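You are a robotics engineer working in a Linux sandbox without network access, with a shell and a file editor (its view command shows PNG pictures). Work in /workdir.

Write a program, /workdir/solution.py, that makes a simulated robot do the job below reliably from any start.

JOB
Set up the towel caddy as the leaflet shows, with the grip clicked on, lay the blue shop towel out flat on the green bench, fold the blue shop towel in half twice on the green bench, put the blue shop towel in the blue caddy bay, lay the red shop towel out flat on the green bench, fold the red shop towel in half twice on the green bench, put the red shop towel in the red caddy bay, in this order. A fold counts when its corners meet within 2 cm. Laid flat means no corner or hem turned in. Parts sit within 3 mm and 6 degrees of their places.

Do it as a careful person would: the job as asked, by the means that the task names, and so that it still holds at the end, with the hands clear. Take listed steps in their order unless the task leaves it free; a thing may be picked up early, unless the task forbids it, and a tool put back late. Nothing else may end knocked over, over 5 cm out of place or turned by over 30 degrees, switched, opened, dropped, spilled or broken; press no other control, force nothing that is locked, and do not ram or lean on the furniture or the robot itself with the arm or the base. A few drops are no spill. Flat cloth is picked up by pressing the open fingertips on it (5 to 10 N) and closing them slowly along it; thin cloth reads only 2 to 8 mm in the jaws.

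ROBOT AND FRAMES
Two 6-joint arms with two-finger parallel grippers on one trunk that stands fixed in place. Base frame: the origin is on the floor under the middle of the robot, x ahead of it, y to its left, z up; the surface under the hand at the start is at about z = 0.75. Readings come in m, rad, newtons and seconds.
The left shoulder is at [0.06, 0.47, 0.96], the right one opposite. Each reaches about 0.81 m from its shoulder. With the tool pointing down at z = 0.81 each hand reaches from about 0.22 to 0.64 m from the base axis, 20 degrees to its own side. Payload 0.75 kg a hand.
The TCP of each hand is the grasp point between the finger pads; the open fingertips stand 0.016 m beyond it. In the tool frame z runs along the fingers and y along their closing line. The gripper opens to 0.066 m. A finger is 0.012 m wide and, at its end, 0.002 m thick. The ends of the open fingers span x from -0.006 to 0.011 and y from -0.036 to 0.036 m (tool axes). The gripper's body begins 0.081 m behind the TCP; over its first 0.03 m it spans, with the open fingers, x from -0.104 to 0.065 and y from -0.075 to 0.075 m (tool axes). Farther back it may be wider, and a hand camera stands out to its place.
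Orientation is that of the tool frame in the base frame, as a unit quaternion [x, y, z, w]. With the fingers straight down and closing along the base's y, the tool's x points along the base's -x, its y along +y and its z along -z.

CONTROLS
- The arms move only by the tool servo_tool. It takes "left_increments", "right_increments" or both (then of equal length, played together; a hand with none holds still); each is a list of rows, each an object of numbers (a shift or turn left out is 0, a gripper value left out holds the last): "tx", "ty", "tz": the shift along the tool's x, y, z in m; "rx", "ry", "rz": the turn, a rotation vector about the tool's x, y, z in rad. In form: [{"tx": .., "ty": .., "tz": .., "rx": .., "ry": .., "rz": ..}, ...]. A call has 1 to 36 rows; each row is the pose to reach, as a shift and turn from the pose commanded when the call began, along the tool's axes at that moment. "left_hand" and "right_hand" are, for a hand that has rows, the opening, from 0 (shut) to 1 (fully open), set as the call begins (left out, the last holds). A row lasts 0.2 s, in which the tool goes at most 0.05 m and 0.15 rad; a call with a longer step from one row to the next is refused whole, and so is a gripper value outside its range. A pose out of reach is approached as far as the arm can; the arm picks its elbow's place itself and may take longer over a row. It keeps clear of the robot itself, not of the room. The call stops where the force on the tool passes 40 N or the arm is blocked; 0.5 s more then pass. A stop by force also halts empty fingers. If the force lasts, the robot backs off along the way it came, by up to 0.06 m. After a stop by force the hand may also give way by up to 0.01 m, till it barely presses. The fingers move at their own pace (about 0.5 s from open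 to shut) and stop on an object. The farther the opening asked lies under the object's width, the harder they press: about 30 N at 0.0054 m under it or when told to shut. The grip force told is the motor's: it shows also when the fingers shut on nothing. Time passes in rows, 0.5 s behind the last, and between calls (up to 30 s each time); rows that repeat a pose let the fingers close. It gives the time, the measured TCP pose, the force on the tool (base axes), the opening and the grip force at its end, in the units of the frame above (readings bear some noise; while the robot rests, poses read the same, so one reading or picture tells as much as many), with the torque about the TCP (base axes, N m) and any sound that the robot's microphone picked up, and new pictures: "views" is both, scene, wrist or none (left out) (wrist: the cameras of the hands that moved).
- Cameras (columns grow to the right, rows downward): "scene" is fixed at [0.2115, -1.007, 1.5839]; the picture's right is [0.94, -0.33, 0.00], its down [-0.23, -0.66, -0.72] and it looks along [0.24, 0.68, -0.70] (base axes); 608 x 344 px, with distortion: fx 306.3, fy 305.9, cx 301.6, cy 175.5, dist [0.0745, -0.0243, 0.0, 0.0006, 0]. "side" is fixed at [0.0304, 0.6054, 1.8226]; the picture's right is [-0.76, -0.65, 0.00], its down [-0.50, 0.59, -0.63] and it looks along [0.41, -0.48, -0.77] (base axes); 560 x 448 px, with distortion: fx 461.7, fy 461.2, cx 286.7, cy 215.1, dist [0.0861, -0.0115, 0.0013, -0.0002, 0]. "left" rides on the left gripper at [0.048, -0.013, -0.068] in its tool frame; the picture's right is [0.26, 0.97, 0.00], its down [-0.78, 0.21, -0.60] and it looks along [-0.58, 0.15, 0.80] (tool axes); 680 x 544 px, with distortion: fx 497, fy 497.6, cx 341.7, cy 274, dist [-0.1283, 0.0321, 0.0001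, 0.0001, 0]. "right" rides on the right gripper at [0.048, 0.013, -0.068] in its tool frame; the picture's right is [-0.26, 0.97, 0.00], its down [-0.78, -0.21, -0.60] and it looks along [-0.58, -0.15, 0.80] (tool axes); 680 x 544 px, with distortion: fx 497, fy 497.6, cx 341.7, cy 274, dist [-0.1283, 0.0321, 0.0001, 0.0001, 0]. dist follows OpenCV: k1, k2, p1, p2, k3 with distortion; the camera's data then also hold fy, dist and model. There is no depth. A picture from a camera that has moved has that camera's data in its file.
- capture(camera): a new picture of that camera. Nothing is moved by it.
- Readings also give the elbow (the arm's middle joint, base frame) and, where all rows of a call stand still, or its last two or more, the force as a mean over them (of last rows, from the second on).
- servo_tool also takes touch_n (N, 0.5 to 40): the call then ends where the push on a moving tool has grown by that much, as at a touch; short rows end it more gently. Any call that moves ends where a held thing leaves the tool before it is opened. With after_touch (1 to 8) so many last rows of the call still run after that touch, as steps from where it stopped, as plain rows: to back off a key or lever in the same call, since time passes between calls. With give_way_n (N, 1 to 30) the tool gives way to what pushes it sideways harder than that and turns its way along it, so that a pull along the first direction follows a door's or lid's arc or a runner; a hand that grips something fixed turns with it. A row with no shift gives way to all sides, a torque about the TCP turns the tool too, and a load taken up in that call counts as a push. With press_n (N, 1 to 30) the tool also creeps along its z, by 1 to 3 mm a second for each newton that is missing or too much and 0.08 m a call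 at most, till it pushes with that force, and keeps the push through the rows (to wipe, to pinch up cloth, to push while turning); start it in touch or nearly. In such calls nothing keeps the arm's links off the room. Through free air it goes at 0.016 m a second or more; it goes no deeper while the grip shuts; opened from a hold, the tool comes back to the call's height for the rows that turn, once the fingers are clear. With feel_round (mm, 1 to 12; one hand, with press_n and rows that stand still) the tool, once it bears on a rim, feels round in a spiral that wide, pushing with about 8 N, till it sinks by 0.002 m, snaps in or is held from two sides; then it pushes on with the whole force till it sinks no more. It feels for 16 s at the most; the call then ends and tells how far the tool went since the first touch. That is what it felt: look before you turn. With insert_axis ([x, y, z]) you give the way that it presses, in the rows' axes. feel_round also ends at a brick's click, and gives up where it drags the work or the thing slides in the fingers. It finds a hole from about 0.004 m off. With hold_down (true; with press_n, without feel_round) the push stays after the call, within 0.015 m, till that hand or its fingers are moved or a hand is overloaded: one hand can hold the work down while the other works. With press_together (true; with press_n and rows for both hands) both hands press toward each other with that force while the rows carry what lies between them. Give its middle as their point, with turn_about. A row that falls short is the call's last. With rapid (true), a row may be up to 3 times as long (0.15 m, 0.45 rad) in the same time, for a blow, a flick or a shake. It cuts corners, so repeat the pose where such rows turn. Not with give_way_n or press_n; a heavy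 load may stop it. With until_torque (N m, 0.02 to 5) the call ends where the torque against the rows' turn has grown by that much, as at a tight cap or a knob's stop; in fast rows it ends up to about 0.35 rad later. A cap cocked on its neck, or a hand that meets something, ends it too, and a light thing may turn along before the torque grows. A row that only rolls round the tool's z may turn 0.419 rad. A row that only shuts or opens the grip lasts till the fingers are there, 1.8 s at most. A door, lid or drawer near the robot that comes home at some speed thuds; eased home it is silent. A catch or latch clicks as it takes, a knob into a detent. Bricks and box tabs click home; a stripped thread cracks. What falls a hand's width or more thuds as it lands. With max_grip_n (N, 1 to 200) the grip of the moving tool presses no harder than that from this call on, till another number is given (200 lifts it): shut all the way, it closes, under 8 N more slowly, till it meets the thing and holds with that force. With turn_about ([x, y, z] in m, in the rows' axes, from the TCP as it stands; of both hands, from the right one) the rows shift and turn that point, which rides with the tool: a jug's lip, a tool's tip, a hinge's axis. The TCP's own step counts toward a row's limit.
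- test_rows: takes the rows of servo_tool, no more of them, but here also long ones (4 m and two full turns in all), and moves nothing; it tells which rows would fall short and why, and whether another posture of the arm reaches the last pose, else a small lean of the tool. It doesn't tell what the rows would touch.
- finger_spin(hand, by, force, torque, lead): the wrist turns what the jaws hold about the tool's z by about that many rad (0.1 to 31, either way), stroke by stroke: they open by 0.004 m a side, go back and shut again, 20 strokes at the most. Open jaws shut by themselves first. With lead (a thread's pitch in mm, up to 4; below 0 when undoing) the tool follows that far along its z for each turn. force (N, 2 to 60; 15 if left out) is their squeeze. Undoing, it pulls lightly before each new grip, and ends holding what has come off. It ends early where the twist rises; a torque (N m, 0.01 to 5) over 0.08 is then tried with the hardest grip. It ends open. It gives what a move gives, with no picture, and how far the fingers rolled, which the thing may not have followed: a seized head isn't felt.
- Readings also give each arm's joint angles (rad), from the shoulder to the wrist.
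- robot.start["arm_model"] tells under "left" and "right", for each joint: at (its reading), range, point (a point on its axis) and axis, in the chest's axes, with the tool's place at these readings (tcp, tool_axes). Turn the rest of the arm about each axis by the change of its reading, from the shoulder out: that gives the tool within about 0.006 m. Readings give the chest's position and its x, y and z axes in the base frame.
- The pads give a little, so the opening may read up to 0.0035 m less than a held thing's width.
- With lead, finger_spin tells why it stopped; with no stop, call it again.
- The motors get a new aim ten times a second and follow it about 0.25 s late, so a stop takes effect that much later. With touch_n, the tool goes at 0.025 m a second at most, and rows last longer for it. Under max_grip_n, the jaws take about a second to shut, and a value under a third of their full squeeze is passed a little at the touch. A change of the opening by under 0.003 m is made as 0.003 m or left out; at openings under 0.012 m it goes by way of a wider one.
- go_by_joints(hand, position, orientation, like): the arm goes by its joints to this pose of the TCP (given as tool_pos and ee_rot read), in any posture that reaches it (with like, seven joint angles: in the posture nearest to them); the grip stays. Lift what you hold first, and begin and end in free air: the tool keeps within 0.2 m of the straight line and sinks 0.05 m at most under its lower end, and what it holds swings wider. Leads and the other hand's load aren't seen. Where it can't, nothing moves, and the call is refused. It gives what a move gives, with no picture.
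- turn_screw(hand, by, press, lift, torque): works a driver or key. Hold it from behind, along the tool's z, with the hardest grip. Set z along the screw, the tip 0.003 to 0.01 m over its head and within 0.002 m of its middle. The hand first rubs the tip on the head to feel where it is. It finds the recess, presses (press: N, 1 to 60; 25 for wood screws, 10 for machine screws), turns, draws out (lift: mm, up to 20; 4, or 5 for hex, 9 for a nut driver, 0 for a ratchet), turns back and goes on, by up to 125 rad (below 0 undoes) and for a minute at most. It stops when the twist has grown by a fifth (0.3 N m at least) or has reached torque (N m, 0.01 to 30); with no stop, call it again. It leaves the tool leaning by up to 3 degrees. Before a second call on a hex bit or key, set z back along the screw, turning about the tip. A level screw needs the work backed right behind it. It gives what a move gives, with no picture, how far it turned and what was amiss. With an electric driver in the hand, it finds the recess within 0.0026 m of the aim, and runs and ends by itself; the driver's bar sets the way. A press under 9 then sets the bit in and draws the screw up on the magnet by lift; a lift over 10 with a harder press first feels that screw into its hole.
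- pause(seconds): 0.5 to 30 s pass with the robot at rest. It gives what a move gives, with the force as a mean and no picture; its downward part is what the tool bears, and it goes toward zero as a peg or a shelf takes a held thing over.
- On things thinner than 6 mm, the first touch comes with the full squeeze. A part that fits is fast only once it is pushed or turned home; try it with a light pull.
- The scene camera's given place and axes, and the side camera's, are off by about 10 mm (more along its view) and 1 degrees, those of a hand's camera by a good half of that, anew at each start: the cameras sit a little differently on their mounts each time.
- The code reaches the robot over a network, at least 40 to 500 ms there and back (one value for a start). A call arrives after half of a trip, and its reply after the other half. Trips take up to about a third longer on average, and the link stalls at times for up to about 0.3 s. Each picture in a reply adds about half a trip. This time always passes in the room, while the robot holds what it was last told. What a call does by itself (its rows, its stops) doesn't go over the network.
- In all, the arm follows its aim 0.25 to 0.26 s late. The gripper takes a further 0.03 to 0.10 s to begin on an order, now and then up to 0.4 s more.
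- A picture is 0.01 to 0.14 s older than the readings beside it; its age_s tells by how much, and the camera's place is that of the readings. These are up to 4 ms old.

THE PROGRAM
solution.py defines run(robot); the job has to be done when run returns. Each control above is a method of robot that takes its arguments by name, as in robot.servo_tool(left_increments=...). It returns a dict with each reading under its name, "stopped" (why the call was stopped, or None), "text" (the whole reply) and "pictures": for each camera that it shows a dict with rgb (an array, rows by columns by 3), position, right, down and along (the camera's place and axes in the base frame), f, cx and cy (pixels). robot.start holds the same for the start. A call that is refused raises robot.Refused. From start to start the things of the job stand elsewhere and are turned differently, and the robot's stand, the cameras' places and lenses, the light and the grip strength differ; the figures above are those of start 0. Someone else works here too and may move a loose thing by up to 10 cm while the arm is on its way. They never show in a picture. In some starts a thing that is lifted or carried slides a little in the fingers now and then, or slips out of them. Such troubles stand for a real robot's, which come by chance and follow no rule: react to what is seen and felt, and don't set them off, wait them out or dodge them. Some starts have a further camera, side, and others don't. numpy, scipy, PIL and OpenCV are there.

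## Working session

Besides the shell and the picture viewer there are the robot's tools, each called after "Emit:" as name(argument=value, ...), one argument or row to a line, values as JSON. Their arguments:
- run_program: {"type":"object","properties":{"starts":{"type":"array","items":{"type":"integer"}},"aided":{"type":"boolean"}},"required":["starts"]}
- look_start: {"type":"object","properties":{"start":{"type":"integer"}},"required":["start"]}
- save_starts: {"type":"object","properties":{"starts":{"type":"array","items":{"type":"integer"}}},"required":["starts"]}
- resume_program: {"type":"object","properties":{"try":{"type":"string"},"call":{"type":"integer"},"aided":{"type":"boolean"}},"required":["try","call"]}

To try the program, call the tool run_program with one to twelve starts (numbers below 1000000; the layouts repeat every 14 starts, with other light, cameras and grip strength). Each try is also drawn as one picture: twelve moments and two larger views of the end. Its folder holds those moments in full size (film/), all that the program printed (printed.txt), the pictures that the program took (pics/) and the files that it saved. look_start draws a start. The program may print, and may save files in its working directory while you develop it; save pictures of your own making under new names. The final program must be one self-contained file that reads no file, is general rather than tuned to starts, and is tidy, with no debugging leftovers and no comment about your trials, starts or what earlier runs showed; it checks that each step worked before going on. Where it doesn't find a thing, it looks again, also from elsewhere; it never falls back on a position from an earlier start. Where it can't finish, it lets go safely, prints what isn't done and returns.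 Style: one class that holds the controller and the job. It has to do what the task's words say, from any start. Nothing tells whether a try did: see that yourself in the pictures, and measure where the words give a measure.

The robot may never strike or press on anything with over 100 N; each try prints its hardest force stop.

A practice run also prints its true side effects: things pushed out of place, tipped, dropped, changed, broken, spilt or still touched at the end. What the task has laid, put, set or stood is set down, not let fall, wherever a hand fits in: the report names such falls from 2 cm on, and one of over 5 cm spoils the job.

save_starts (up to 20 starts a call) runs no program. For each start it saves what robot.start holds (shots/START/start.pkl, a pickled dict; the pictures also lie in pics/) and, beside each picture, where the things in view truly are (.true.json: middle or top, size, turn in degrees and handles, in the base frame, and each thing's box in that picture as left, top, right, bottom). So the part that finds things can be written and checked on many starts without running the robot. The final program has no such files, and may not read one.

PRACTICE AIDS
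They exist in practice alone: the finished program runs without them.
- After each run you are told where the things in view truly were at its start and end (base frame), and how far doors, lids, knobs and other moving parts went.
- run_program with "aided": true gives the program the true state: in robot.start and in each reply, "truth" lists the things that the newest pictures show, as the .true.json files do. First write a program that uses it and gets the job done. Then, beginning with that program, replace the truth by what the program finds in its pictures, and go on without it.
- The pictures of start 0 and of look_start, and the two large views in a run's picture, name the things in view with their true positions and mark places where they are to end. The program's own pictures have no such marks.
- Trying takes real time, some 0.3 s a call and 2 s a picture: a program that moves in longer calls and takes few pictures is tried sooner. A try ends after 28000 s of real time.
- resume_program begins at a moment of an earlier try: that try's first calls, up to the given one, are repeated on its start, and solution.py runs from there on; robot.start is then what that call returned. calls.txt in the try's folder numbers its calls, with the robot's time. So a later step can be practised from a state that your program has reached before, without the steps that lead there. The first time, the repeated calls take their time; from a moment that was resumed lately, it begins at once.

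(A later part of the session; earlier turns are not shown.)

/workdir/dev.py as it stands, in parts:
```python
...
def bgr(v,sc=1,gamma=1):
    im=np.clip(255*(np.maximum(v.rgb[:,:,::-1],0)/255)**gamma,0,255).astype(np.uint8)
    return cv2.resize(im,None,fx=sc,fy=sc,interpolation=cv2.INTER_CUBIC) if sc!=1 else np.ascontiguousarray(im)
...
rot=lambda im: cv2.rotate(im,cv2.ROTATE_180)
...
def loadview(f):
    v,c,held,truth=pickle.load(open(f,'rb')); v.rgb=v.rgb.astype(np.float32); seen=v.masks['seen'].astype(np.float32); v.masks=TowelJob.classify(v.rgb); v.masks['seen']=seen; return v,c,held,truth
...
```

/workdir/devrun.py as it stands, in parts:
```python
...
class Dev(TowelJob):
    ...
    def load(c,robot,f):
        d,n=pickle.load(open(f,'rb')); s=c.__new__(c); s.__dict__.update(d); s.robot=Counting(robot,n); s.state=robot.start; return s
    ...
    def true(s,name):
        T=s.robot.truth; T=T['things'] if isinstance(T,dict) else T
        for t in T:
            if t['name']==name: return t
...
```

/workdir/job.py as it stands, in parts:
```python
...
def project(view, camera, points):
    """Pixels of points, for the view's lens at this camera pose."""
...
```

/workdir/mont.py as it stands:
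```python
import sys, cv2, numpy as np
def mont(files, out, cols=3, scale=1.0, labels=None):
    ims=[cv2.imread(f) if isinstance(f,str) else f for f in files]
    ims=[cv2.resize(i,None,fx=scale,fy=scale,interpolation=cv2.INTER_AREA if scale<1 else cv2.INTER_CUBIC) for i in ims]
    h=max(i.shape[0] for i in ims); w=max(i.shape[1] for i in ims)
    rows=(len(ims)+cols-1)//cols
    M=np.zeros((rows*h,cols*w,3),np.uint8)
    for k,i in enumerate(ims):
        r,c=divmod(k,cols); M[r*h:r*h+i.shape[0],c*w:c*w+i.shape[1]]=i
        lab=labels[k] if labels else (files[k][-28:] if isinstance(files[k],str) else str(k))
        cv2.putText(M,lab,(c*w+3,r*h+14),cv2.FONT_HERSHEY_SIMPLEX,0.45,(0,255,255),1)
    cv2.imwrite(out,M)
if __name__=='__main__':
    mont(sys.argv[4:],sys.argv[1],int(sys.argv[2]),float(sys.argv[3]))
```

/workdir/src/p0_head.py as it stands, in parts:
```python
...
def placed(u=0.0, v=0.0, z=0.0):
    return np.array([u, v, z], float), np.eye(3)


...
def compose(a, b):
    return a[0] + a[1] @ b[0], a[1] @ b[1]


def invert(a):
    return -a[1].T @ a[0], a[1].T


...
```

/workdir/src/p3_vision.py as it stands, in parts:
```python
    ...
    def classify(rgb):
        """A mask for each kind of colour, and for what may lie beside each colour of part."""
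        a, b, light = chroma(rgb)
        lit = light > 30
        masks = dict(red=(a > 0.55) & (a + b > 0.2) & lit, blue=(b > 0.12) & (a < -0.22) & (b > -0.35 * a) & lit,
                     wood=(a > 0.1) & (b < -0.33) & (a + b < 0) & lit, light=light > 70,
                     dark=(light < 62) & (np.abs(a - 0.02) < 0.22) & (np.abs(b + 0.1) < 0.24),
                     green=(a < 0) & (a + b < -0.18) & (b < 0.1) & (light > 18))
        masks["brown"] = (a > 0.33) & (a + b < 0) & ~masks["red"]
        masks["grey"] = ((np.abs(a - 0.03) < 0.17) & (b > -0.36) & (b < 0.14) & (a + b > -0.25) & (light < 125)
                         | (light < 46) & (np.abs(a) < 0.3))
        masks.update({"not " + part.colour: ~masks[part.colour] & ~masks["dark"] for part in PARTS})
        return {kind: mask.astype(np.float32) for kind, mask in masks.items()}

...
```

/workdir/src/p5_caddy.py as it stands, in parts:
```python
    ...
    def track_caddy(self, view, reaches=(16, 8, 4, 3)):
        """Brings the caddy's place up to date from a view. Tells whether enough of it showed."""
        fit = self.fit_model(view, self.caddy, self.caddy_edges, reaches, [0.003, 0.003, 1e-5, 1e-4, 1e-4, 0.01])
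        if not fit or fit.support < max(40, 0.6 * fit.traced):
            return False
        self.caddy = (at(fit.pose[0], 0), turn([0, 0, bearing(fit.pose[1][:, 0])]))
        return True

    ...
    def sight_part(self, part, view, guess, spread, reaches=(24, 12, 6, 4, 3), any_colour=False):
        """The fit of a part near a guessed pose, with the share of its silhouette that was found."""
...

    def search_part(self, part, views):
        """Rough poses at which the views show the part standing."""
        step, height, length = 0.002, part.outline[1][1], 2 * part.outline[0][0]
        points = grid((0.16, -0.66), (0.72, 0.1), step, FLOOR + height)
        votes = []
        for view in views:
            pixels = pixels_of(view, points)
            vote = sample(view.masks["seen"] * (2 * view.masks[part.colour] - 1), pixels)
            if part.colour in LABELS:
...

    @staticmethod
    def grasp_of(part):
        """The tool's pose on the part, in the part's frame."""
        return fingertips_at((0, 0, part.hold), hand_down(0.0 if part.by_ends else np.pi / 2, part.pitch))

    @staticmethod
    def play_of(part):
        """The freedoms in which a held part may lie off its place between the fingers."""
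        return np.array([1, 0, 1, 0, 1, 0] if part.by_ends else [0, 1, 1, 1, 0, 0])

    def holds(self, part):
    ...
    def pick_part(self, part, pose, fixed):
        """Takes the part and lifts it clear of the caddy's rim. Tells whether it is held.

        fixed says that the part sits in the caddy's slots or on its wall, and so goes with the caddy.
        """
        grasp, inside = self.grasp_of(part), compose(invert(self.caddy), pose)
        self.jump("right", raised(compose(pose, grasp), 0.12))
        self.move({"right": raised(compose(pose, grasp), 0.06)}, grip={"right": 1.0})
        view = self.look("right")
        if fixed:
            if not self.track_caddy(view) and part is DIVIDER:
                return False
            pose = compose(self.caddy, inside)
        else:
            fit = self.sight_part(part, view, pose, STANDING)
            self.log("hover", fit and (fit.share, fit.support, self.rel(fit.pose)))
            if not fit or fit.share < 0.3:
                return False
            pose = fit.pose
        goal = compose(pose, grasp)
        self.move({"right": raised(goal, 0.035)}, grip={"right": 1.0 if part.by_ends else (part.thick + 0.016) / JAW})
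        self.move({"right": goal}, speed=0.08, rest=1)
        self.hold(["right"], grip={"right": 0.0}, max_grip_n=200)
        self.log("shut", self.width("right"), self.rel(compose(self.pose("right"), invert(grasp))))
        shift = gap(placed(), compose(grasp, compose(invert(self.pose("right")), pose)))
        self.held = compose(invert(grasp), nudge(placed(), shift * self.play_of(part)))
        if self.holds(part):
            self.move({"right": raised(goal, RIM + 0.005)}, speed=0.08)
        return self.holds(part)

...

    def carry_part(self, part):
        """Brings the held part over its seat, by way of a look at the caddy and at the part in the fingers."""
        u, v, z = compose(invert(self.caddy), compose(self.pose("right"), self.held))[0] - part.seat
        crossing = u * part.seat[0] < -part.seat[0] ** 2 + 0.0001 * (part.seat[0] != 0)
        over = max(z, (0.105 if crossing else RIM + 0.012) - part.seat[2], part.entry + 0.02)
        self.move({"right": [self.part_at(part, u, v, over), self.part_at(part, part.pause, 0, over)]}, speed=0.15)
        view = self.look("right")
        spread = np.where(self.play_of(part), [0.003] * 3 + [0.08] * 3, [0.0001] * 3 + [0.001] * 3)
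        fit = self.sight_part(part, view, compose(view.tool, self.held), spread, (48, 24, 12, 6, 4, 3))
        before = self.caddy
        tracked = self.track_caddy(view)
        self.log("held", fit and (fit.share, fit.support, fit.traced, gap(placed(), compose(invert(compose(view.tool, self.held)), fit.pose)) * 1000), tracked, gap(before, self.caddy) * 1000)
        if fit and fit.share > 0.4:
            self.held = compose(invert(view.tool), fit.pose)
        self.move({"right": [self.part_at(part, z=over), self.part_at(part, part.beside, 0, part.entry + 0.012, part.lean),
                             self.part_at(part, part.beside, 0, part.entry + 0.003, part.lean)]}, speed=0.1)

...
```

```bash
cd /workdir && cat devrun.py dev.py solution.py build.py lg.sh sh.py so.py
```

```text
import sys,pickle,time,os; sys.path.insert(0,'/workdir')
from job import *
import job
np.set_printoptions(linewidth=200,suppress=True,precision=4,legacy='1.25')
r=np.radians
SKIP=('left_','right_','chest','time_s','stops so','left joints allow','right joints allow')
class Counting:
    """robot proxy that counts calls"""
    def __init__(s,robot,n=0): s._r=robot; s.n=n; s.start=robot.start; s.Refused=robot.Refused; s.truth=None; s.t=0
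    def __getattr__(s,k):
        f=getattr(s._r,k)
        def g(*a,**kw):
            s.n+=1; o=f(*a,**kw)
            if o.get('truth'): s.truth=o['truth']
            s.t=o.get('time_s',s.t)
            odd=[l[:400] for l in o.get('text','').split('\n') if l and not l.startswith(SKIP)]
            if odd and k not in ('capture','test_rows'): print(f'[{s.n}] TEXT',odd,file=open('log.txt','a'))
            return o
        return g
def tidy(x):
    if isinstance(x,np.ndarray): return tidy(x.tolist())
    if isinstance(x,(list,tuple)): return [tidy(y) for y in x]
    if isinstance(x,dict): return {k:tidy(y) for k,y in x.items()}
    if isinstance(x,(float,np.floating)): return float(f'{x:.3g}') if abs(x)<1 and abs(x)>=5e-4 else round(float(x),1)
    return x
class Dev(TowelJob):
    def log(s,*a):
        with open('log.txt','a') as f: print(f'[{s.robot.n} {s.robot.t:.0f}s]',*map(tidy,a),file=f)
    def save(s,name):
        d={k:v for k,v in s.__dict__.items() if k not in ('robot','state')}
        pickle.dump((d,s.robot.n),open(name+'.pkl','wb')); s.log('saved',name,'call',s.robot.n)
    @classmethod
    def load(c,robot,f):
        d,n=pickle.load(open(f,'rb')); s=c.__new__(c); s.__dict__.update(d); s.robot=Counting(robot,n); s.state=robot.start; return s
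    def follow(s,paths,*a,**k):
        o=super().follow(paths,*a,**k)
        m={h:gap(p[-1],s.pose(h)) for h,p in paths.items()}
        if o or any(np.abs(x[:3]).max()>.005 for x in m.values()): s.log('MISS',o,{h:(x[:3]*1000).round().tolist() for h,x in m.items()})
        return o
    def rel(s,pose):
        p=compose(invert(s.caddy),pose); return (p[0]*1000).round(1).tolist(),np.degrees(turn_of(p[1])).round(1).tolist()
    def txt(s): return txt(s)
    def mark(s,part): s.save(part.name.replace(' ','_'))
    def look(s,hand):
        v=super().look(hand); os.makedirs('views',exist_ok=True)
        pickle.dump((strip(v),s.caddy,getattr(s,'held',None),s.robot.truth),open(f'views/{s.robot.n:03d}.pkl','wb')); return v
    def true(s,name):
        T=s.robot.truth; T=T['things'] if isinstance(T,dict) else T
        for t in T:
            if t['name']==name: return t
import traceback
def guarded(f):
    def run(robot):
        try: f(robot)
        except Exception:
            open('log.txt','a').write(traceback.format_exc()); print('FAILED see log')
    return run
def tw(s,c='blue',cam='side'):
    o=s.robot.capture(camera=cam); t=s.true(c+' shop towel')
    s.log(c,t and (t['own_corners'],t['lies_open'],t['top_z'])); return t
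def tip_pose(point,R,h=0.0):
    return (at(point,h)-R@[0.0039,0,0.0155],R)
def pinch(s,grips,opening=0.5,force=7,**kw):
    s.move({h:(p[0]+0.03*UP,p[1]) for h,p in grips.items()},grip={h:opening for h in grips})
    paths={h:[(p[0]+z*UP,p[1]) for z in (0.018,0.008,0.002,0,0,0,0)] for h,p in grips.items()}
    s.follow(paths,forces={h:np.outer([0,0,0,.4,.8,1,1],-force*UP) for h in grips})
    for h in grips: s.log(h,'pressed',gap(grips[h],s.pose(h))*1000,s.state[h+'_contact_force'])
    s.hold(list(grips),1,grip={h:0 for h in grips},**kw)
    for h in grips: s.log(h,'shut',gap(grips[h],s.pose(h))*1000,s.width(h),s.state[h+'_gripper_force'])
def ortho(views,centre,half=0.24,step=0.0008,h=0.001):
    G=grid(np.array(centre[:2])-half,np.array(centre[:2])+half,step,h); acc=0; w=0
    for v in views:
        px=pixels_of(v,G); m=(sample(v.masks['seen'],px)>0.99)*(1.0 if v is views[0] else 1e-3)+1e-7; acc=acc+sample(v.rgb,px)*m[...,None]; w=w+m
    return np.ascontiguousarray(np.clip(acc/w[...,None],0,255).astype(np.uint8)[::-1,::-1,::-1])
def snap(s,hand,centre,c='blue',d=0.42,half=0.24,two=False):
    centre=at(centre,0); V=[]
    for spin in (None,np.pi/2*(1 if hand=='right' else -1))[:1+two]:
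        s.jump(hand,s.vantage(hand,centre,d,spin)); V.append(s.look(hand))
    step=half/300; im=ortho(V,centre,half,step); t=s.robot.truth and s.true(c+' shop towel')
    if t:
        s.log(c,t['own_corners'],t['lies_open'],t['top_z'])
        for k,p in enumerate(t['own_corners']):
            u=(int((centre[1]+half-p[1])/step),int((centre[0]+half-p[0])/step)); cv2.circle(im,u,3,(0,255,255),1); cv2.putText(im,str(k),(u[0]+6,u[1]),0,0.4,(0,255,255))
    cv2.imwrite(f'o_{s.robot.n:03d}.png',im); return t
def corners(s,c='blue'):
    C=np.array(s.true(c+' shop towel')['own_corners']); C[:,2]=.75; return C
def two(x,z,half,yc=0.0,lean=0,pitch=10):
    """both hands holding a hem along y, closing along x; lean>0: fingers point to +x. x,z are of the fingertips"""
    out={}
    for h,sd in (('left',1),('right',-1)):
        R=turn([0,-r(lean),0])@hand_down(-sd*np.pi/2,r(pitch)); out[h]=tip_pose([x,yc+sd*half],R,z)
    return out
def seq(*L): return {h:[l[h] for l in L] for h in L[0]}
def hemgrips(A,B,inward,inset=0.016,w=0.03,out=0.004,pitch=10):
    """A left corner, B right corner"""
    G={}; e=unit(B-A); n=np.cross(UP,e); n*=np.sign(n@inward)
    for h,P,d in (('left',A,e),('right',B,-e)):
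        G[h]=tip_pose(P+d*inset+n*(w/2-out),hand_down(bearing(d),r(pitch)))
    return G
def scoop(s,h,edge_pt,n,R0,w=0.036,out=0.008,tilt=0,force=4,steps=4,still=1.0,log=True):
    """edge_pt on the hem, n inward. R0 vertical hand with tool y along +-n. tilt>0: fingers point inward."""
    R=turn(np.cross(n,UP)*r(tilt))@R0; y=R[:,1]*np.sign(R[:,1]@n)
    def at_width(wk):
        outer=at(edge_pt,0)+n*(-out+(w-wk)*(0.5+0.5*still)*np.cos(r(tilt)))
        return (outer+y*wk/2-R@[.0039,0,.0155]+UP*.002*np.sin(r(tilt)),R)
    P=at_width(w); s.jump(h,(P[0]+.08*UP,R)); s.move({h:(P[0]+0.03*UP,R)},grip={h:w/JAW})
    s.follow({h:[(P[0]+z*UP,R) for z in (0.018,0.008,0.002,0,0,0)]},forces={h:np.outer([0,0,0,.4,.8,1],-force*UP)})
    s.log('pressed',gap(P,s.pose(h))[:3]*1000)
    if log: s.look(h)
    for wk in np.linspace(w,0.006,steps+1)[1:]:
        P=at_width(wk); s.follow({h:[P]},forces={h:-force*UP},grip={h:wk/JAW if wk>.0061 else 0},max_grip_n=30)
        if log and wk<w*.6 and wk>.0061: s.look(h)
    s.log('shut',gap(P,s.pose(h))[:3]*1000,s.width(h),s.state[h+'_gripper_force'])
    if log: s.look(h)
    return P
def tip_of(P): return P[0]+P[1]@[.0039,0,.0155]
def arc(P,d,D,lean=0,end=.008,pitch=0):
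    out=[]
    for f,hh in ((.1,.11),(.3,.29),(.5,.40),(.7,.31),(.87,.16),(.97,.05),(1,0)):
        R=turn(np.cross(UP,d)*r(lean)*max(0,2*f-1))@P[1]@turn([0,-r(pitch)*min(1,2*f),0])
        out.append(tip_pose(tip_of(P)+d*D*f,R,hh*D+end*f))
    return out
def aim(s,hand,target,d,az,tilt,spin0=None):
    """tool pose whose camera looks at target from distance d, looking toward bearing az, tilt from vertical"""
    arm=s.arms[hand]; best=None
    for spin in sorted(np.arange(-3.1,3.15,.15),key=lambda a:abs(wrap(a-(spin0 or 0)))):
        R=turn(-tilt*heading(az+np.pi/2))@turn([0,0,az+spin+np.pi/2])@np.diag([1.,-1,-1])
        P=compose((target-d*R[:,2],R),invert(arm.mount)); q=s.posture(hand,P,.1)
        body=P[0]+np.array(list(itertools.product((-.105,.07),(-.075,.075),(-.081,-.14))))@P[1].T
        tips=P[0]+np.array([[0,.036,.016],[0,-.036,.016]])@P[1].T
        if q is not None and s.clear_of_room(P) and body[:,2].min()>.835 and tips[:,2].min()>.80 and P[0][0]>.2: return P
def strip(v):
    import copy; w=copy.copy(v); w.rgb=np.clip(v.rgb,0,255).astype(np.uint8); w.masks={'seen':v.masks['seen']>0}; return w
def txt(s): return [l[:200] for l in s.state['text'].split('\n') if l and not l.startswith(SKIP)]
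def cp(s,u,v,z,yaw=0,pitch=0):
    R=hand_down(r(yaw),r(pitch)); return compose(s.caddy,(np.array([u,v,z])/1000-R@[.0039,0,.0155],R))
def where(s,h='right'): return (tip_of(compose(invert(s.caddy),s.pose(h)))*1000).round(1)
def tr(s,*names):
    s.robot.capture(camera='side')
    for n in names:
        t=s.true(n); c=s.true('towel caddy'); s.log(n,t and ((np.array(t['centre'])-[*c['centre'][:2],.75])@turn([0,0,r(c['yaw']+90)])*1000,t['yaw']-c['yaw'],t['tilt'],t['foot_top_z']),c['centre'],c['yaw'])
import sys,pickle,time,json,glob,os; sys.path.insert(0,'/workdir')
from job import *
from mont import mont
np.set_printoptions(linewidth=200,suppress=True,precision=1)
r=np.radians
class Fake:
    def __init__(s,st): s.start=pickle.load(open(f'/workdir/shots/{st}/start.pkl','rb'))
def loadpic(f):
    p=json.load(open(f[:-4]+'.json')); p['rgb']=cv2.imread(f)[:,:,::-1].copy(); return p
def bgr(v,sc=1,gamma=1):
    im=np.clip(255*(np.maximum(v.rgb[:,:,::-1],0)/255)**gamma,0,255).astype(np.uint8)
    return cv2.resize(im,None,fx=sc,fy=sc,interpolation=cv2.INTER_CUBIC) if sc!=1 else np.ascontiguousarray(im)
def drawsegs(v,thing,segs,im,sc=1,col=(0,255,0)):
    cam=compose(invert(thing),v.camera)
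    for a,b in segs:
        P=np.linspace(a,b,12)
        if ((P-cam[0])@cam[1][:,2]).min()<0.02: continue
        uv=(project(v,cam,P)+0.5)*sc-0.5
        cv2.polylines(im,[(uv*16).round().astype(np.int32)],False,col,1,cv2.LINE_AA,4)
    return im
def rect(u0,u1,v0,v1,z):
    P=[(u0,v0,z),(u1,v0,z),(u1,v1,z),(u0,v1,z)]; return [(np.array(P[i]),np.array(P[(i+1)%4])) for i in range(4)]
def box(u0,u1,v0,v1,z0,z1):
    return rect(u0,u1,v0,v1,z0)+rect(u0,u1,v0,v1,z1)+[(np.array([u,v,z0]),np.array([u,v,z1])) for u in (u0,u1) for v in (v0,v1)]
rot=lambda im: cv2.rotate(im,cv2.ROTATE_180)
def true_caddy(st):
    t=[t for t in json.load(open(f'/workdir/shots/{st%14}/pics/000_right.true.json'))['things'] if t['name']=='towel caddy'][0]
    return (np.array([*t['centre'][:2],0.75]),turn([0,0,r(t['yaw']+90)]))
def view_of(s,f,width=0.066):
    h='left' if 'left' in f.split('/')[-1] else 'right'
    p=loadpic(f); tool=compose(s.read_camera(p),invert(s.arms[h].read_mount)); q=s.posture(h,tool,-0.3)
    s.state=dict(s.state); s.state[h+'_joint angles']=np.insert(q,2,0); s.state[h+'_tool_pos']=tool[0]; s.state[h+'_ee_rot']=Rotation.from_matrix(tool[1]).as_quat(); s.state[h+'_gripper_width']=width
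    return s.make_view(h,p)
def plane(v,cam,origin,ax,ay,xr,yr,sc=6,lab='',gamma=.7,tick=10):
    """rectified image of the plane origin+x*ax+y*ay (mm ranges), cam in same frame"""
    xs=np.arange(xr[0],xr[1],1/sc); ys=np.arange(yr[1],yr[0],-1/sc); X,Y=np.meshgrid(xs,ys)
    P=np.array(origin)/1000+(X[...,None]*np.array(ax)+Y[...,None]*np.array(ay))/1000
    px=project(v,cam,P).reshape(*X.shape,2).astype(np.float32)
    im=cv2.remap(v.rgb.astype(np.float32),px[...,0],px[...,1],cv2.INTER_CUBIC); im=np.ascontiguousarray(np.clip(255*(np.maximum(im,0)/200)**gamma,0,255).astype(np.uint8)[:,:,::-1])
    for x in range(int(np.ceil(xr[0]/tick))*tick,int(xr[1]),tick):
        for y in range(int(np.ceil(yr[0]/tick))*tick,int(yr[1]),tick):
            cv2.drawMarker(im,(int((x-xr[0])*sc),int((yr[1]-y)*sc)),(255,255,0),cv2.MARKER_CROSS,5)
        cv2.putText(im,str(x),(int((x-xr[0])*sc)-8,im.shape[0]-3),0,.35,(255,255,255))
    for y in range(int(np.ceil(yr[0]/tick))*tick,int(yr[1]),tick): cv2.putText(im,str(y),(1,int((yr[1]-y)*sc)+4),0,.35,(255,255,255))
    return im
def loadview(f):
    v,c,held,truth=pickle.load(open(f,'rb')); v.rgb=v.rgb.astype(np.float32); seen=v.masks['seen'].astype(np.float32); v.masks=TowelJob.classify(v.rgb); v.masks['seen']=seen; return v,c,held,truth
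def drawpart(v,part,pose,im,col=(0,255,0)):
    cam=compose(invert(pose),v.camera); return drawsegs(v,pose,[(l.points[0],l.points[-1]) for l in TowelJob.part_edges(part,cam[0])],im,1,col)
import sys; sys.path.insert(0,'/workdir')
from devrun import *
@guarded
def run(robot):
    s=Dev(Counting(robot)); s.calibrate(); s.save('cal'); s.set_up_caddy()
import glob,sys
src=''.join(open(f).read() for f in sorted(glob.glob('/workdir/src/p*.py')))
open('/workdir/job.py','w').write(src)
if len(sys.argv)>1: open('/workdir/solution.py','w').write(src)
#!/bin/bash
# lg.sh RUN pattern [width]
for d in /workdir/runs/$1*; do echo "== $(basename $d)"; grep -E "${2:-.}" $d/log.txt | cut -c1-${3:-220}; done
import sys,glob,cv2,os
from mont import mont
# usage: sh.py run cols scale [pattern or slice]
d=glob.glob(f'/workdir/runs/{sys.argv[1]}*')[0]; fs=[f for f in sorted(glob.glob(d+'/pics/*.png'))]
fs=[f for f in fs if not os.path.basename(f).startswith('000_')]
if len(sys.argv)>4:
    a=sys.argv[4]
    fs=eval('fs['+a+']') if ':' in a else [fs[int(i)] for i in a.split(',')] if a[0] in '-0123456789' else [f for f in fs if a in os.path.basename(f)]
ims=[cv2.imread(f) for f in fs]; ims=[cv2.rotate(i,cv2.ROTATE_180) if ('left' in f or 'right' in f) else i for i,f in zip(ims,fs)]
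ims=[cv2.resize(i,(680,int(680*i.shape[0]/i.shape[1]))) for i in ims]; ims=[cv2.copyMakeBorder(i,0,max(0,544-i.shape[0]),0,0,0) for i in ims]
mont(ims,'/workdir/v/a.png',int(sys.argv[2]),float(sys.argv[3]),[os.path.basename(f)[:-4] for f in fs]); print(len(fs))
import sys,glob,os,cv2
from mont import mont
fs=sum([sorted(glob.glob(f'/workdir/runs/{k}*/o_*.png')) for k in sys.argv[1].split(',')],[])
if len(sys.argv)>4: fs=eval('fs['+sys.argv[4]+']')
mont(fs,'/workdir/v/a.png',int(sys.argv[2]),float(sys.argv[3]),[f.split('/')[-2][:3]+f.split('/')[-2][9:]+' '+os.path.basename(f)[2:-4] for f in fs]); print(len(fs))
```

View /workdir/start0/pics/000_side.png

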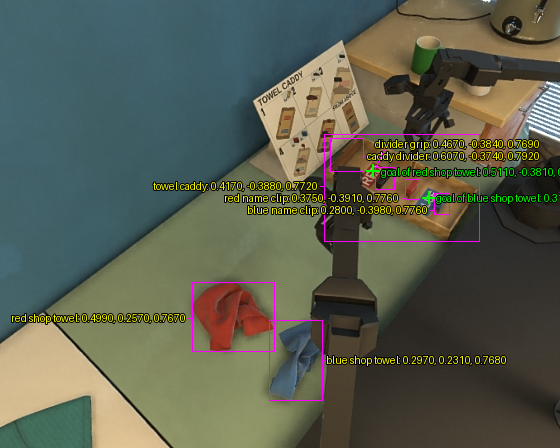

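```bash
cd /workdir && cat runs/025_start4/printed.txt | tail -20; ls runs/025_start4 runs/025_start4/views | head -80; python3 -c "
import json
d=json.load(open('shots/0/pics/000_side.true.json'))
for t in d['things']: print(t)
print([k for k in d])
"
```

```text
FAILED see log
runs/025_start4:
cal.pkl
calls.txt
divider.pkl
film
film.png
grip.pkl
log.txt
pics
printed.txt
red_clip.pkl
solution.py
views

runs/025_start4/views:
003.pkl
005.pkl
007.pkl
009.pkl
011.pkl
013.pkl
015.pkl
017.pkl
019.pkl
022.pkl
024.pkl
026.pkl
028.pkl
030.pkl
032.pkl
035.pkl
037.pkl
040.pkl
046.pkl
058.pkl
060.pkl
062.pkl
065.pkl
071.pkl
084.pkl
086.pkl
088.pkl
091.pkl
097.pkl
114.pkl
116.pkl
118.pkl
121.pkl
127.pkl
144.pkl
146.pkl
148.pkl
150.pkl
152.pkl
154.pkl
156.pkl
159.pkl
167.pkl
169.pkl
171.pkl
173.pkl
175.pkl
177.pkl
179.pkl
182.pkl
190.pkl
192.pkl
194.pkl
196.pkl
198.pkl
200.pkl
202.pkl
205.pkl
213.pkl
215.pkl
217.pkl
220.pkl
228.pkl
230.pkl
232.pkl
{'name': 'towel caddy', 'centre': [0.417, -0.388, 0.772], 'size': [0.202, 0.412, 0.045], 'yaw': -86.0, 'tilt': 0, 'foot_top_z': [0.75, 0.795], 'box': [324, 134, 479, 241]}
{'name': 'caddy divider', 'centre': [0.607, -0.374, 0.792], 'size': [0.188, 0.008, 0.072], 'yaw': -86.0, 'tilt': 0, 'foot_top_z': [0.756, 0.828], 'box': [330, 138, 363, 171]}
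{'name': 'blue name clip', 'centre': [0.28, -0.398, 0.776], 'size': [0.05, 0.015, 0.04], 'yaw': -86.0, 'tilt': 0, 'foot_top_z': [0.756, 0.796], 'box': [434, 193, 449, 214]}
{'name': 'red name clip', 'centre': [0.375, -0.391, 0.776], 'size': [0.05, 0.015, 0.04], 'yaw': -86.0, 'tilt': 0, 'foot_top_z': [0.756, 0.796], 'box': [405, 179, 419, 199]}
{'name': 'divider grip', 'centre': [0.467, -0.384, 0.769], 'size': [0.084, 0.02, 0.026], 'yaw': -86.0, 'tilt': 0, 'foot_top_z': [0.756, 0.782], 'box': [375, 167, 394, 189]}
{'name': 'blue shop towel', 'centre': [0.297, 0.231, 0.768], 'corners': [[0.311, 0.111, 0.751], [0.3, 0.345, 0.757], [0.255, 0.323, 0.759], [0.245, 0.111, 0.751]], 'top_z': 0.808, 'own_corners': [[0.32, 0.31, 0.751], [0.263, 0.245, 0.751], [0.245, 0.111, 0.751], [0.38, 0.222, 0.751]], 'lies_open': 0.24, 'box': [269, 320, 322, 400]}
{'name': 'green bench', 'top': [0.52, -0.05, 0.75], 'size': [1.18, 0.68], 'yaw': -90.0}
{'name': 'blue caddy bay', 'top': [0.318, -0.395, 0.756], 'size': [0.178, 0.178], 'yaw': -86.0}
{'name': 'red shop towel', 'centre': [0.499, 0.257, 0.767], 'corners': [[0.546, 0.196, 0.77], [0.596, 0.307, 0.756], [0.478, 0.359, 0.751], [0.396, 0.22, 0.752]], 'top_z': 0.797, 'own_corners': [[0.396, 0.22, 0.752], [0.456, 0.223, 0.751], [0.594, 0.3, 0.751], [0.478, 0.359, 0.751]], 'lies_open': 0.28, 'box': [192, 282, 274, 351]}
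{'name': 'red caddy bay', 'top': [0.511, -0.381, 0.756], 'size': [0.178, 0.178], 'yaw': -86.0}
['time_s', 'things']
```

```bash
cd /workdir && python3 - <<'EOF'
import re
p='src/p3_vision.py'; s=open(p).read()
s=s.replace("blue=(b > 0.12) & (a < -0.22) & (b > -0.35 * a) & lit,","blue=(b > 0.06) & (a < -0.08) & (b - a > 0.2) & (b > -0.35 * a) & lit,")
open(p,'w').write(s)
EOF
python3 build.py; cat > t13.py <<'EOF'
from dev import *
ims=[]
for f in ['025_start4/views/003','025_start4/views/116','025_start4/views/121','025_start4/views/127','025_start4/views/144','025_start10/views/145','025_start10/views/122','025_start11/views/186']:
    try: v,c,h,t=loadview(f'runs/{f}.pkl')
    except Exception as e: print(f,e); continue
    im=bgr(v,1,.7); m=(v.masks['blue']>0).astype(np.uint8)
    cs,_=cv2.findContours(m,cv2.RETR_LIST,cv2.CHAIN_APPROX_NONE); cv2.drawContours(im,cs,-1,(0,255,255),1); ims.append(rot(im))
mont(ims,'v/a.png',3,0.7)
EOF
python3 t13.py; ls runs/025_start10/views runs/025_start11/views | tr '\n' ' '
```

```text
runs/025_start10/views: 003.pkl 005.pkl 007.pkl 009.pkl 011.pkl 013.pkl 015.pkl 017.pkl 019.pkl 022.pkl 024.pkl 026.pkl 028.pkl 030.pkl 032.pkl 035.pkl 037.pkl 040.pkl 046.pkl 058.pkl 060.pkl 062.pkl 065.pkl 071.pkl 085.pkl 087.pkl 089.pkl 092.pkl 098.pkl 115.pkl 117.pkl 119.pkl 122.pkl 128.pkl 145.pkl 147.pkl 149.pkl 152.pkl 160.pkl 162.pkl 164.pkl 167.pkl 175.pkl 177.pkl 179.pkl 182.pkl 190.pkl 192.pkl 194.pkl 196.pkl 198.pkl 200.pkl 202.pkl 205.pkl 210.pkl  runs/025_start11/views: 003.pkl 005.pkl 007.pkl 009.pkl 011.pkl 013.pkl 015.pkl 017.pkl 019.pkl 022.pkl 024.pkl 026.pkl 028.pkl 030.pkl 032.pkl 035.pkl 037.pkl 040.pkl 046.pkl 058.pkl 060.pkl 062.pkl 065.pkl 071.pkl 086.pkl 088.pkl 090.pkl 093.pkl 099.pkl 105.pkl 122.pkl 124.pkl 126.pkl 128.pkl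 130.pkl 133.pkl 139.pkl 156.pkl 158.pkl 160.pkl 163.pkl 169.pkl 186.pkl 188.pkl 190.pkl 192.pkl 194.pkl 196.pkl 198.pkl 201.pkl 209.pkl 211.pkl 213.pkl 215.pkl 217.pkl 219.pkl 221.pkl 224.pkl 229.pkl 231.pkl 233.pkl 235.pkl 237.pkl 239.pkl 241.pkl 244.pkl 252.pkl 254.pkl 256.pkl 258.pkl 260.pkl 262.pkl 264.pkl 267.pkl 275.pkl 277.pkl 279.pkl 281.pkl 283.pkl 285.pkl 287.pkl 290.pkl 295.pkl 
```

View /workdir/v/a.png

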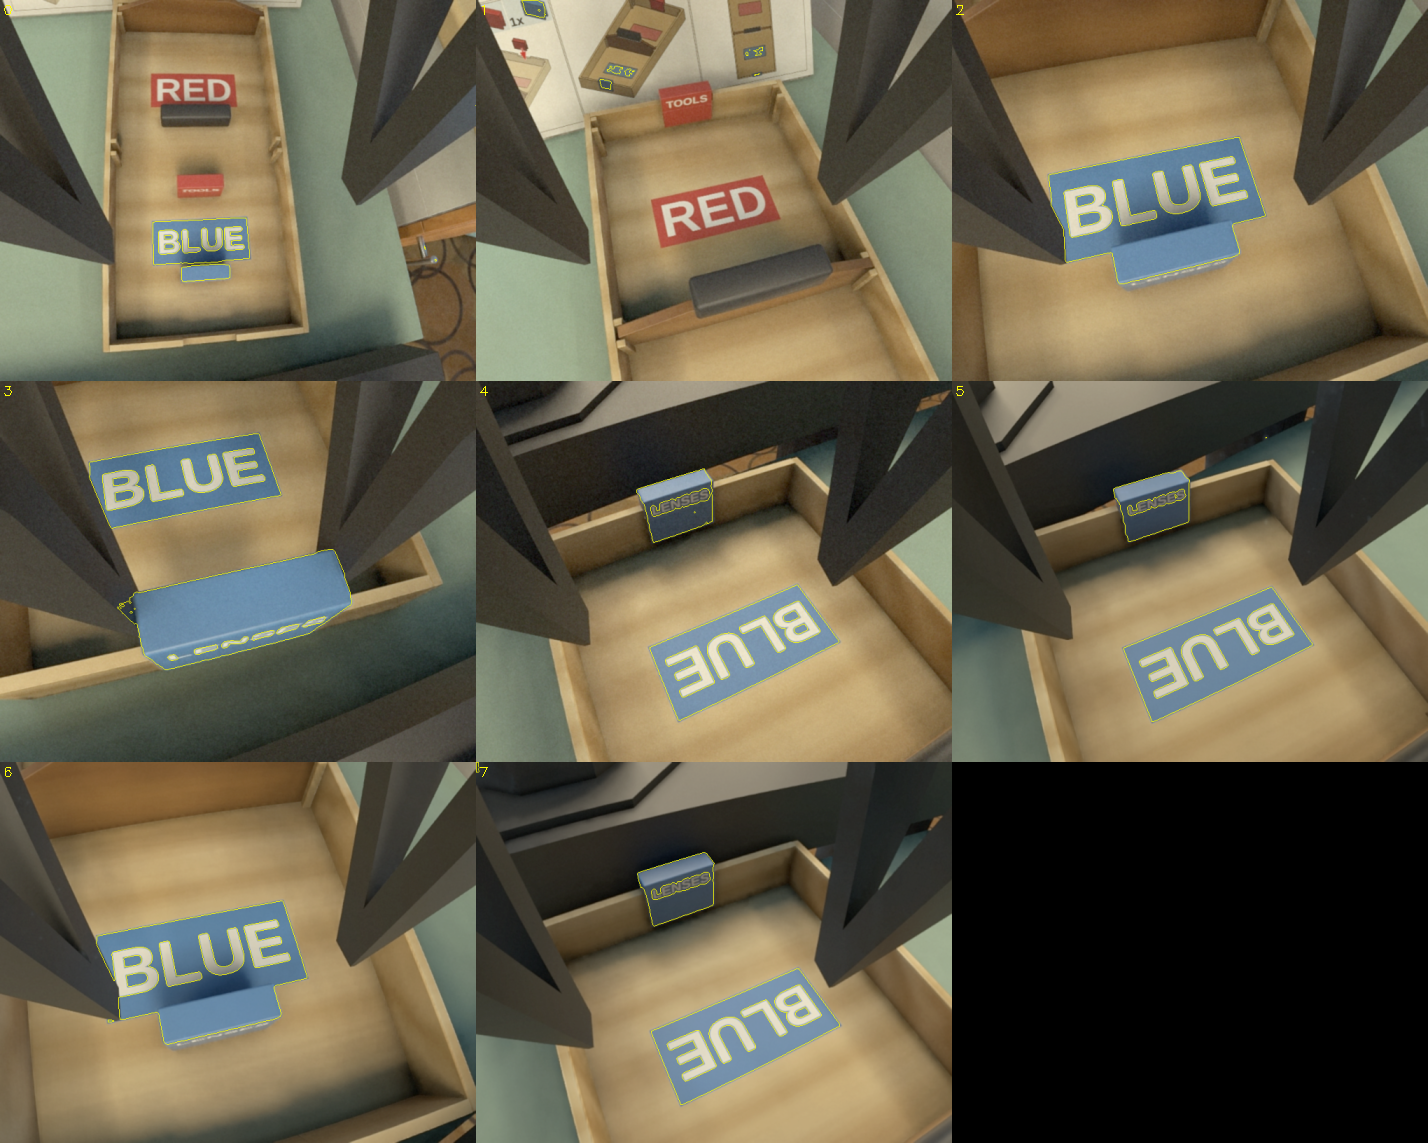

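```bash
cd /workdir && python3 - <<'EOF'
p='src/p5_caddy.py'; s=open(p).read()
s=s.replace('''    def search_part(self, part, views):''','''    def resight_part(self, part, view, guess, spread, wide):
        """The fit of a part that is most likely still at the guess; it is sought widely only if that fits better."""
        fits = [self.sight_part(part, view, guess, spread, reaches) for reaches in ((7, 4, 3), (wide, wide // 2, 8, 4, 3))]
        scored = [(fit.share - handicap, k) for k, (fit, handicap) in enumerate(zip(fits, (0, 0.15))) if fit]
        return fits[max(scored)[1]] if scored else None

    def search_part(self, part, views):''')
s=s.replace('''            fit = self.sight_part(part, view, pose, STANDING)
            self.log("hover"''','''            fit = self.resight_part(part, view, pose, STANDING, 24)
            self.log("hover"''')
s=s.replace('''        crossing = u * part.seat[0] < -part.seat[0] ** 2 + 0.0001 * (part.seat[0] != 0)
        over = max(z, (0.105 if crossing else RIM + 0.012) - part.seat[2], part.entry + 0.02)
''','''        crossing = part.by_ends and (part.pause != 0 or u * part.seat[0] < -0.8 * part.seat[0] ** 2)
        over = max(z, (0.105 if crossing else RIM + 0.012) - part.seat[2], part.entry + 0.02)
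''')
s=s.replace('''        fit = self.sight_part(part, view, compose(view.tool, self.held), spread, (48, 24, 12, 6, 4, 3))
        before = self.caddy
        tracked = self.track_caddy(view)
        self.log("held", fit and (fit.share, fit.support, fit.traced, gap(placed(), compose(invert(compose(view.tool, self.held)), fit.pose)) * 1000), tracked, gap(before, self.caddy) * 1000)
        if fit and fit.share > 0.4:
            self.held = compose(invert(view.tool), fit.pose)
''','''        fit = self.resight_part(part, view, compose(view.tool, self.held), spread, 48)
        self.log("held", fit and (fit.share, fit.support, fit.traced, gap(placed(), compose(invert(compose(view.tool, self.held)), fit.pose)) * 1000))
        if fit and fit.share > 0.4:
            self.held = compose(invert(view.tool), fit.pose)
        self.hide_part(part, view, compose(view.tool, self.held))
        before = self.caddy
        tracked = self.track_caddy(view)
        self.log("track", tracked, gap(before, self.caddy) * 1000)
''')
s=s.replace('''    def carry_part(self, part):''','''    @staticmethod
    def hide_part(part, view, pose):
        """Blanks the part out of the view's colour masks."""
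        body = [(u * (part.thick / 2 + 0.002), side * (v + 0.002), z + 0.002 * np.sign(z - 0.001))
                for v, z in part.outline for u in (-1, 1) for side in (-1, 1)]
        pixels = np.clip(project(view, compose(invert(pose), view.camera), body), -3000, 3000)
        for mask in view.masks.values():
            cv2.fillConvexPoly(mask, cv2.convexHull(pixels.astype(np.int32)), 0)

    def carry_part(self, part):''')
open(p,'w').write(s)
EOF
grep -n "entered\|MISS" runs/025_start*/log.txt | cut -c1-170 | head -60
```

```text
runs/025_start10/log.txt:6:[48 81s] entered None -0.0316 [-11.0, 0.1, 4.5] 0.007
runs/025_start10/log.txt:7:[49 84s] entered None -4.0 [7.2, -0.7, 4.0] 0.007
runs/025_start10/log.txt:15:[73 118s] entered None 0.172 [-10.0, -7.6, 7.8] 0.0192
runs/025_start10/log.txt:16:[74 122s] entered None 0.6 [1.8, -0.7, 10.5] 0.0192
runs/025_start10/log.txt:27:[100 159s] entered None -0.836 [-5.9, -0.1, 12.6] 0.0486
runs/025_start10/log.txt:28:[101 162s] entered None -2.4 [-11.6, 0.0, 2.9] 0.0486
runs/025_start10/log.txt:38:[130 201s] entered None -1.9 [4.3, -0.3, 9.1] 0.0486
runs/025_start10/log.txt:39:[131 205s] entered None -0.559 [2.5, 0.0, 7.6] 0.0486
runs/025_start11/log.txt:6:[48 77s] entered None -0.101 [0.4, 0.0, 11.7] 0.0072
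runs/025_start11/log.txt:7:[49 80s] MISS None {'right': [-1.0, -1.0, -5.0]}
runs/025_start11/log.txt:8:[49 80s] entered None -5.0 [7.6, 1.4, 1.1] 0.0069
runs/025_start11/log.txt:16:[73 113s] entered None -0.00705 [10.3, 0.7, -3.1] 0.0192
runs/025_start11/log.txt:17:[74 116s] entered None -1.6 [-0.1, 0.8, 4.9] 0.0192
runs/025_start11/log.txt:29:[101 153s] entered None -0.00437 [0.3, -0.5, 11.9] 0.0489
runs/025_start11/log.txt:30:[102 157s] MISS None {'right': [2.0, 1.0, 8.0]}
runs/025_start11/log.txt:31:[102 157s] entered None 8.2 [-4.6, 0.6, 13.3] 0.0489
runs/025_start11/log.txt:33:[106 164s] MISS None {'right': [-3.0, -0.0, -9.0]}
runs/025_start11/log.txt:34:[107 168s] MISS None {'right': [-3.0, -0.0, -8.0]}
runs/025_start11/log.txt:35:[107 168s] entered None -7.9 [3.3, 0.5, 4.6] 0.0489
runs/025_start11/log.txt:36:[108 171s] MISS None {'right': [-3.0, -1.0, -6.0]}
runs/025_start11/log.txt:37:[108 171s] entered None -5.9 [-13.6, -1.4, 2.3] 0.0489
runs/025_start11/log.txt:39:[115 180s] MISS None {'right': [-2.0, -0.0, -10.0]}
runs/025_start11/log.txt:47:[140 211s] MISS None {'right': [-2.0, -1.0, -8.0]}
runs/025_start11/log.txt:48:[141 215s] entered None 0.331 [2.5, -1.0, 12.7] 0.0489
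runs/025_start11/log.txt:49:[142 218s] entered None -4.7 [-19.1, -1.4, 1.7] 0.0489
runs/025_start11/log.txt:59:[171 255s] entered None 0.137 [4.5, 1.0, 18.2] 0.0489
runs/025_start11/log.txt:60:[172 258s] entered None -0.762 [1.4, 0.4, 6.5] 0.0489
runs/025_start4/log.txt:6:[48 71s] entered None 1.2 [2.2, -0.9, -3.4] 0.007
runs/025_start4/log.txt:7:[49 74s] entered None -3.9 [3.6, -0.8, 2.7] 0.007
runs/025_start4/log.txt:15:[73 102s] entered None 0.908 [-1.0, -1.1, -3.4] 0.0192
runs/025_start4/log.txt:16:[74 106s] entered None -2.2 [-2.2, 1.6, 6.1] 0.0192
runs/025_start4/log.txt:26:[99 136s] entered None -0.228 [4.5, 0.7, 12.0] 0.0487
runs/025_start4/log.txt:27:[100 140s] MISS None {'right': [-3.0, -1.0, -5.0]}
runs/025_start4/log.txt:28:[100 140s] entered None -5.0 [-7.7, -0.8, 3.8] 0.0487
runs/025_start4/log.txt:38:[129 172s] entered None 2.1 [3.4, -1.2, 23.9] 0.0487
runs/025_start4/log.txt:39:[130 176s] entered None -0.0518 [-8.8, -1.2, 5.2] 0.0487
```

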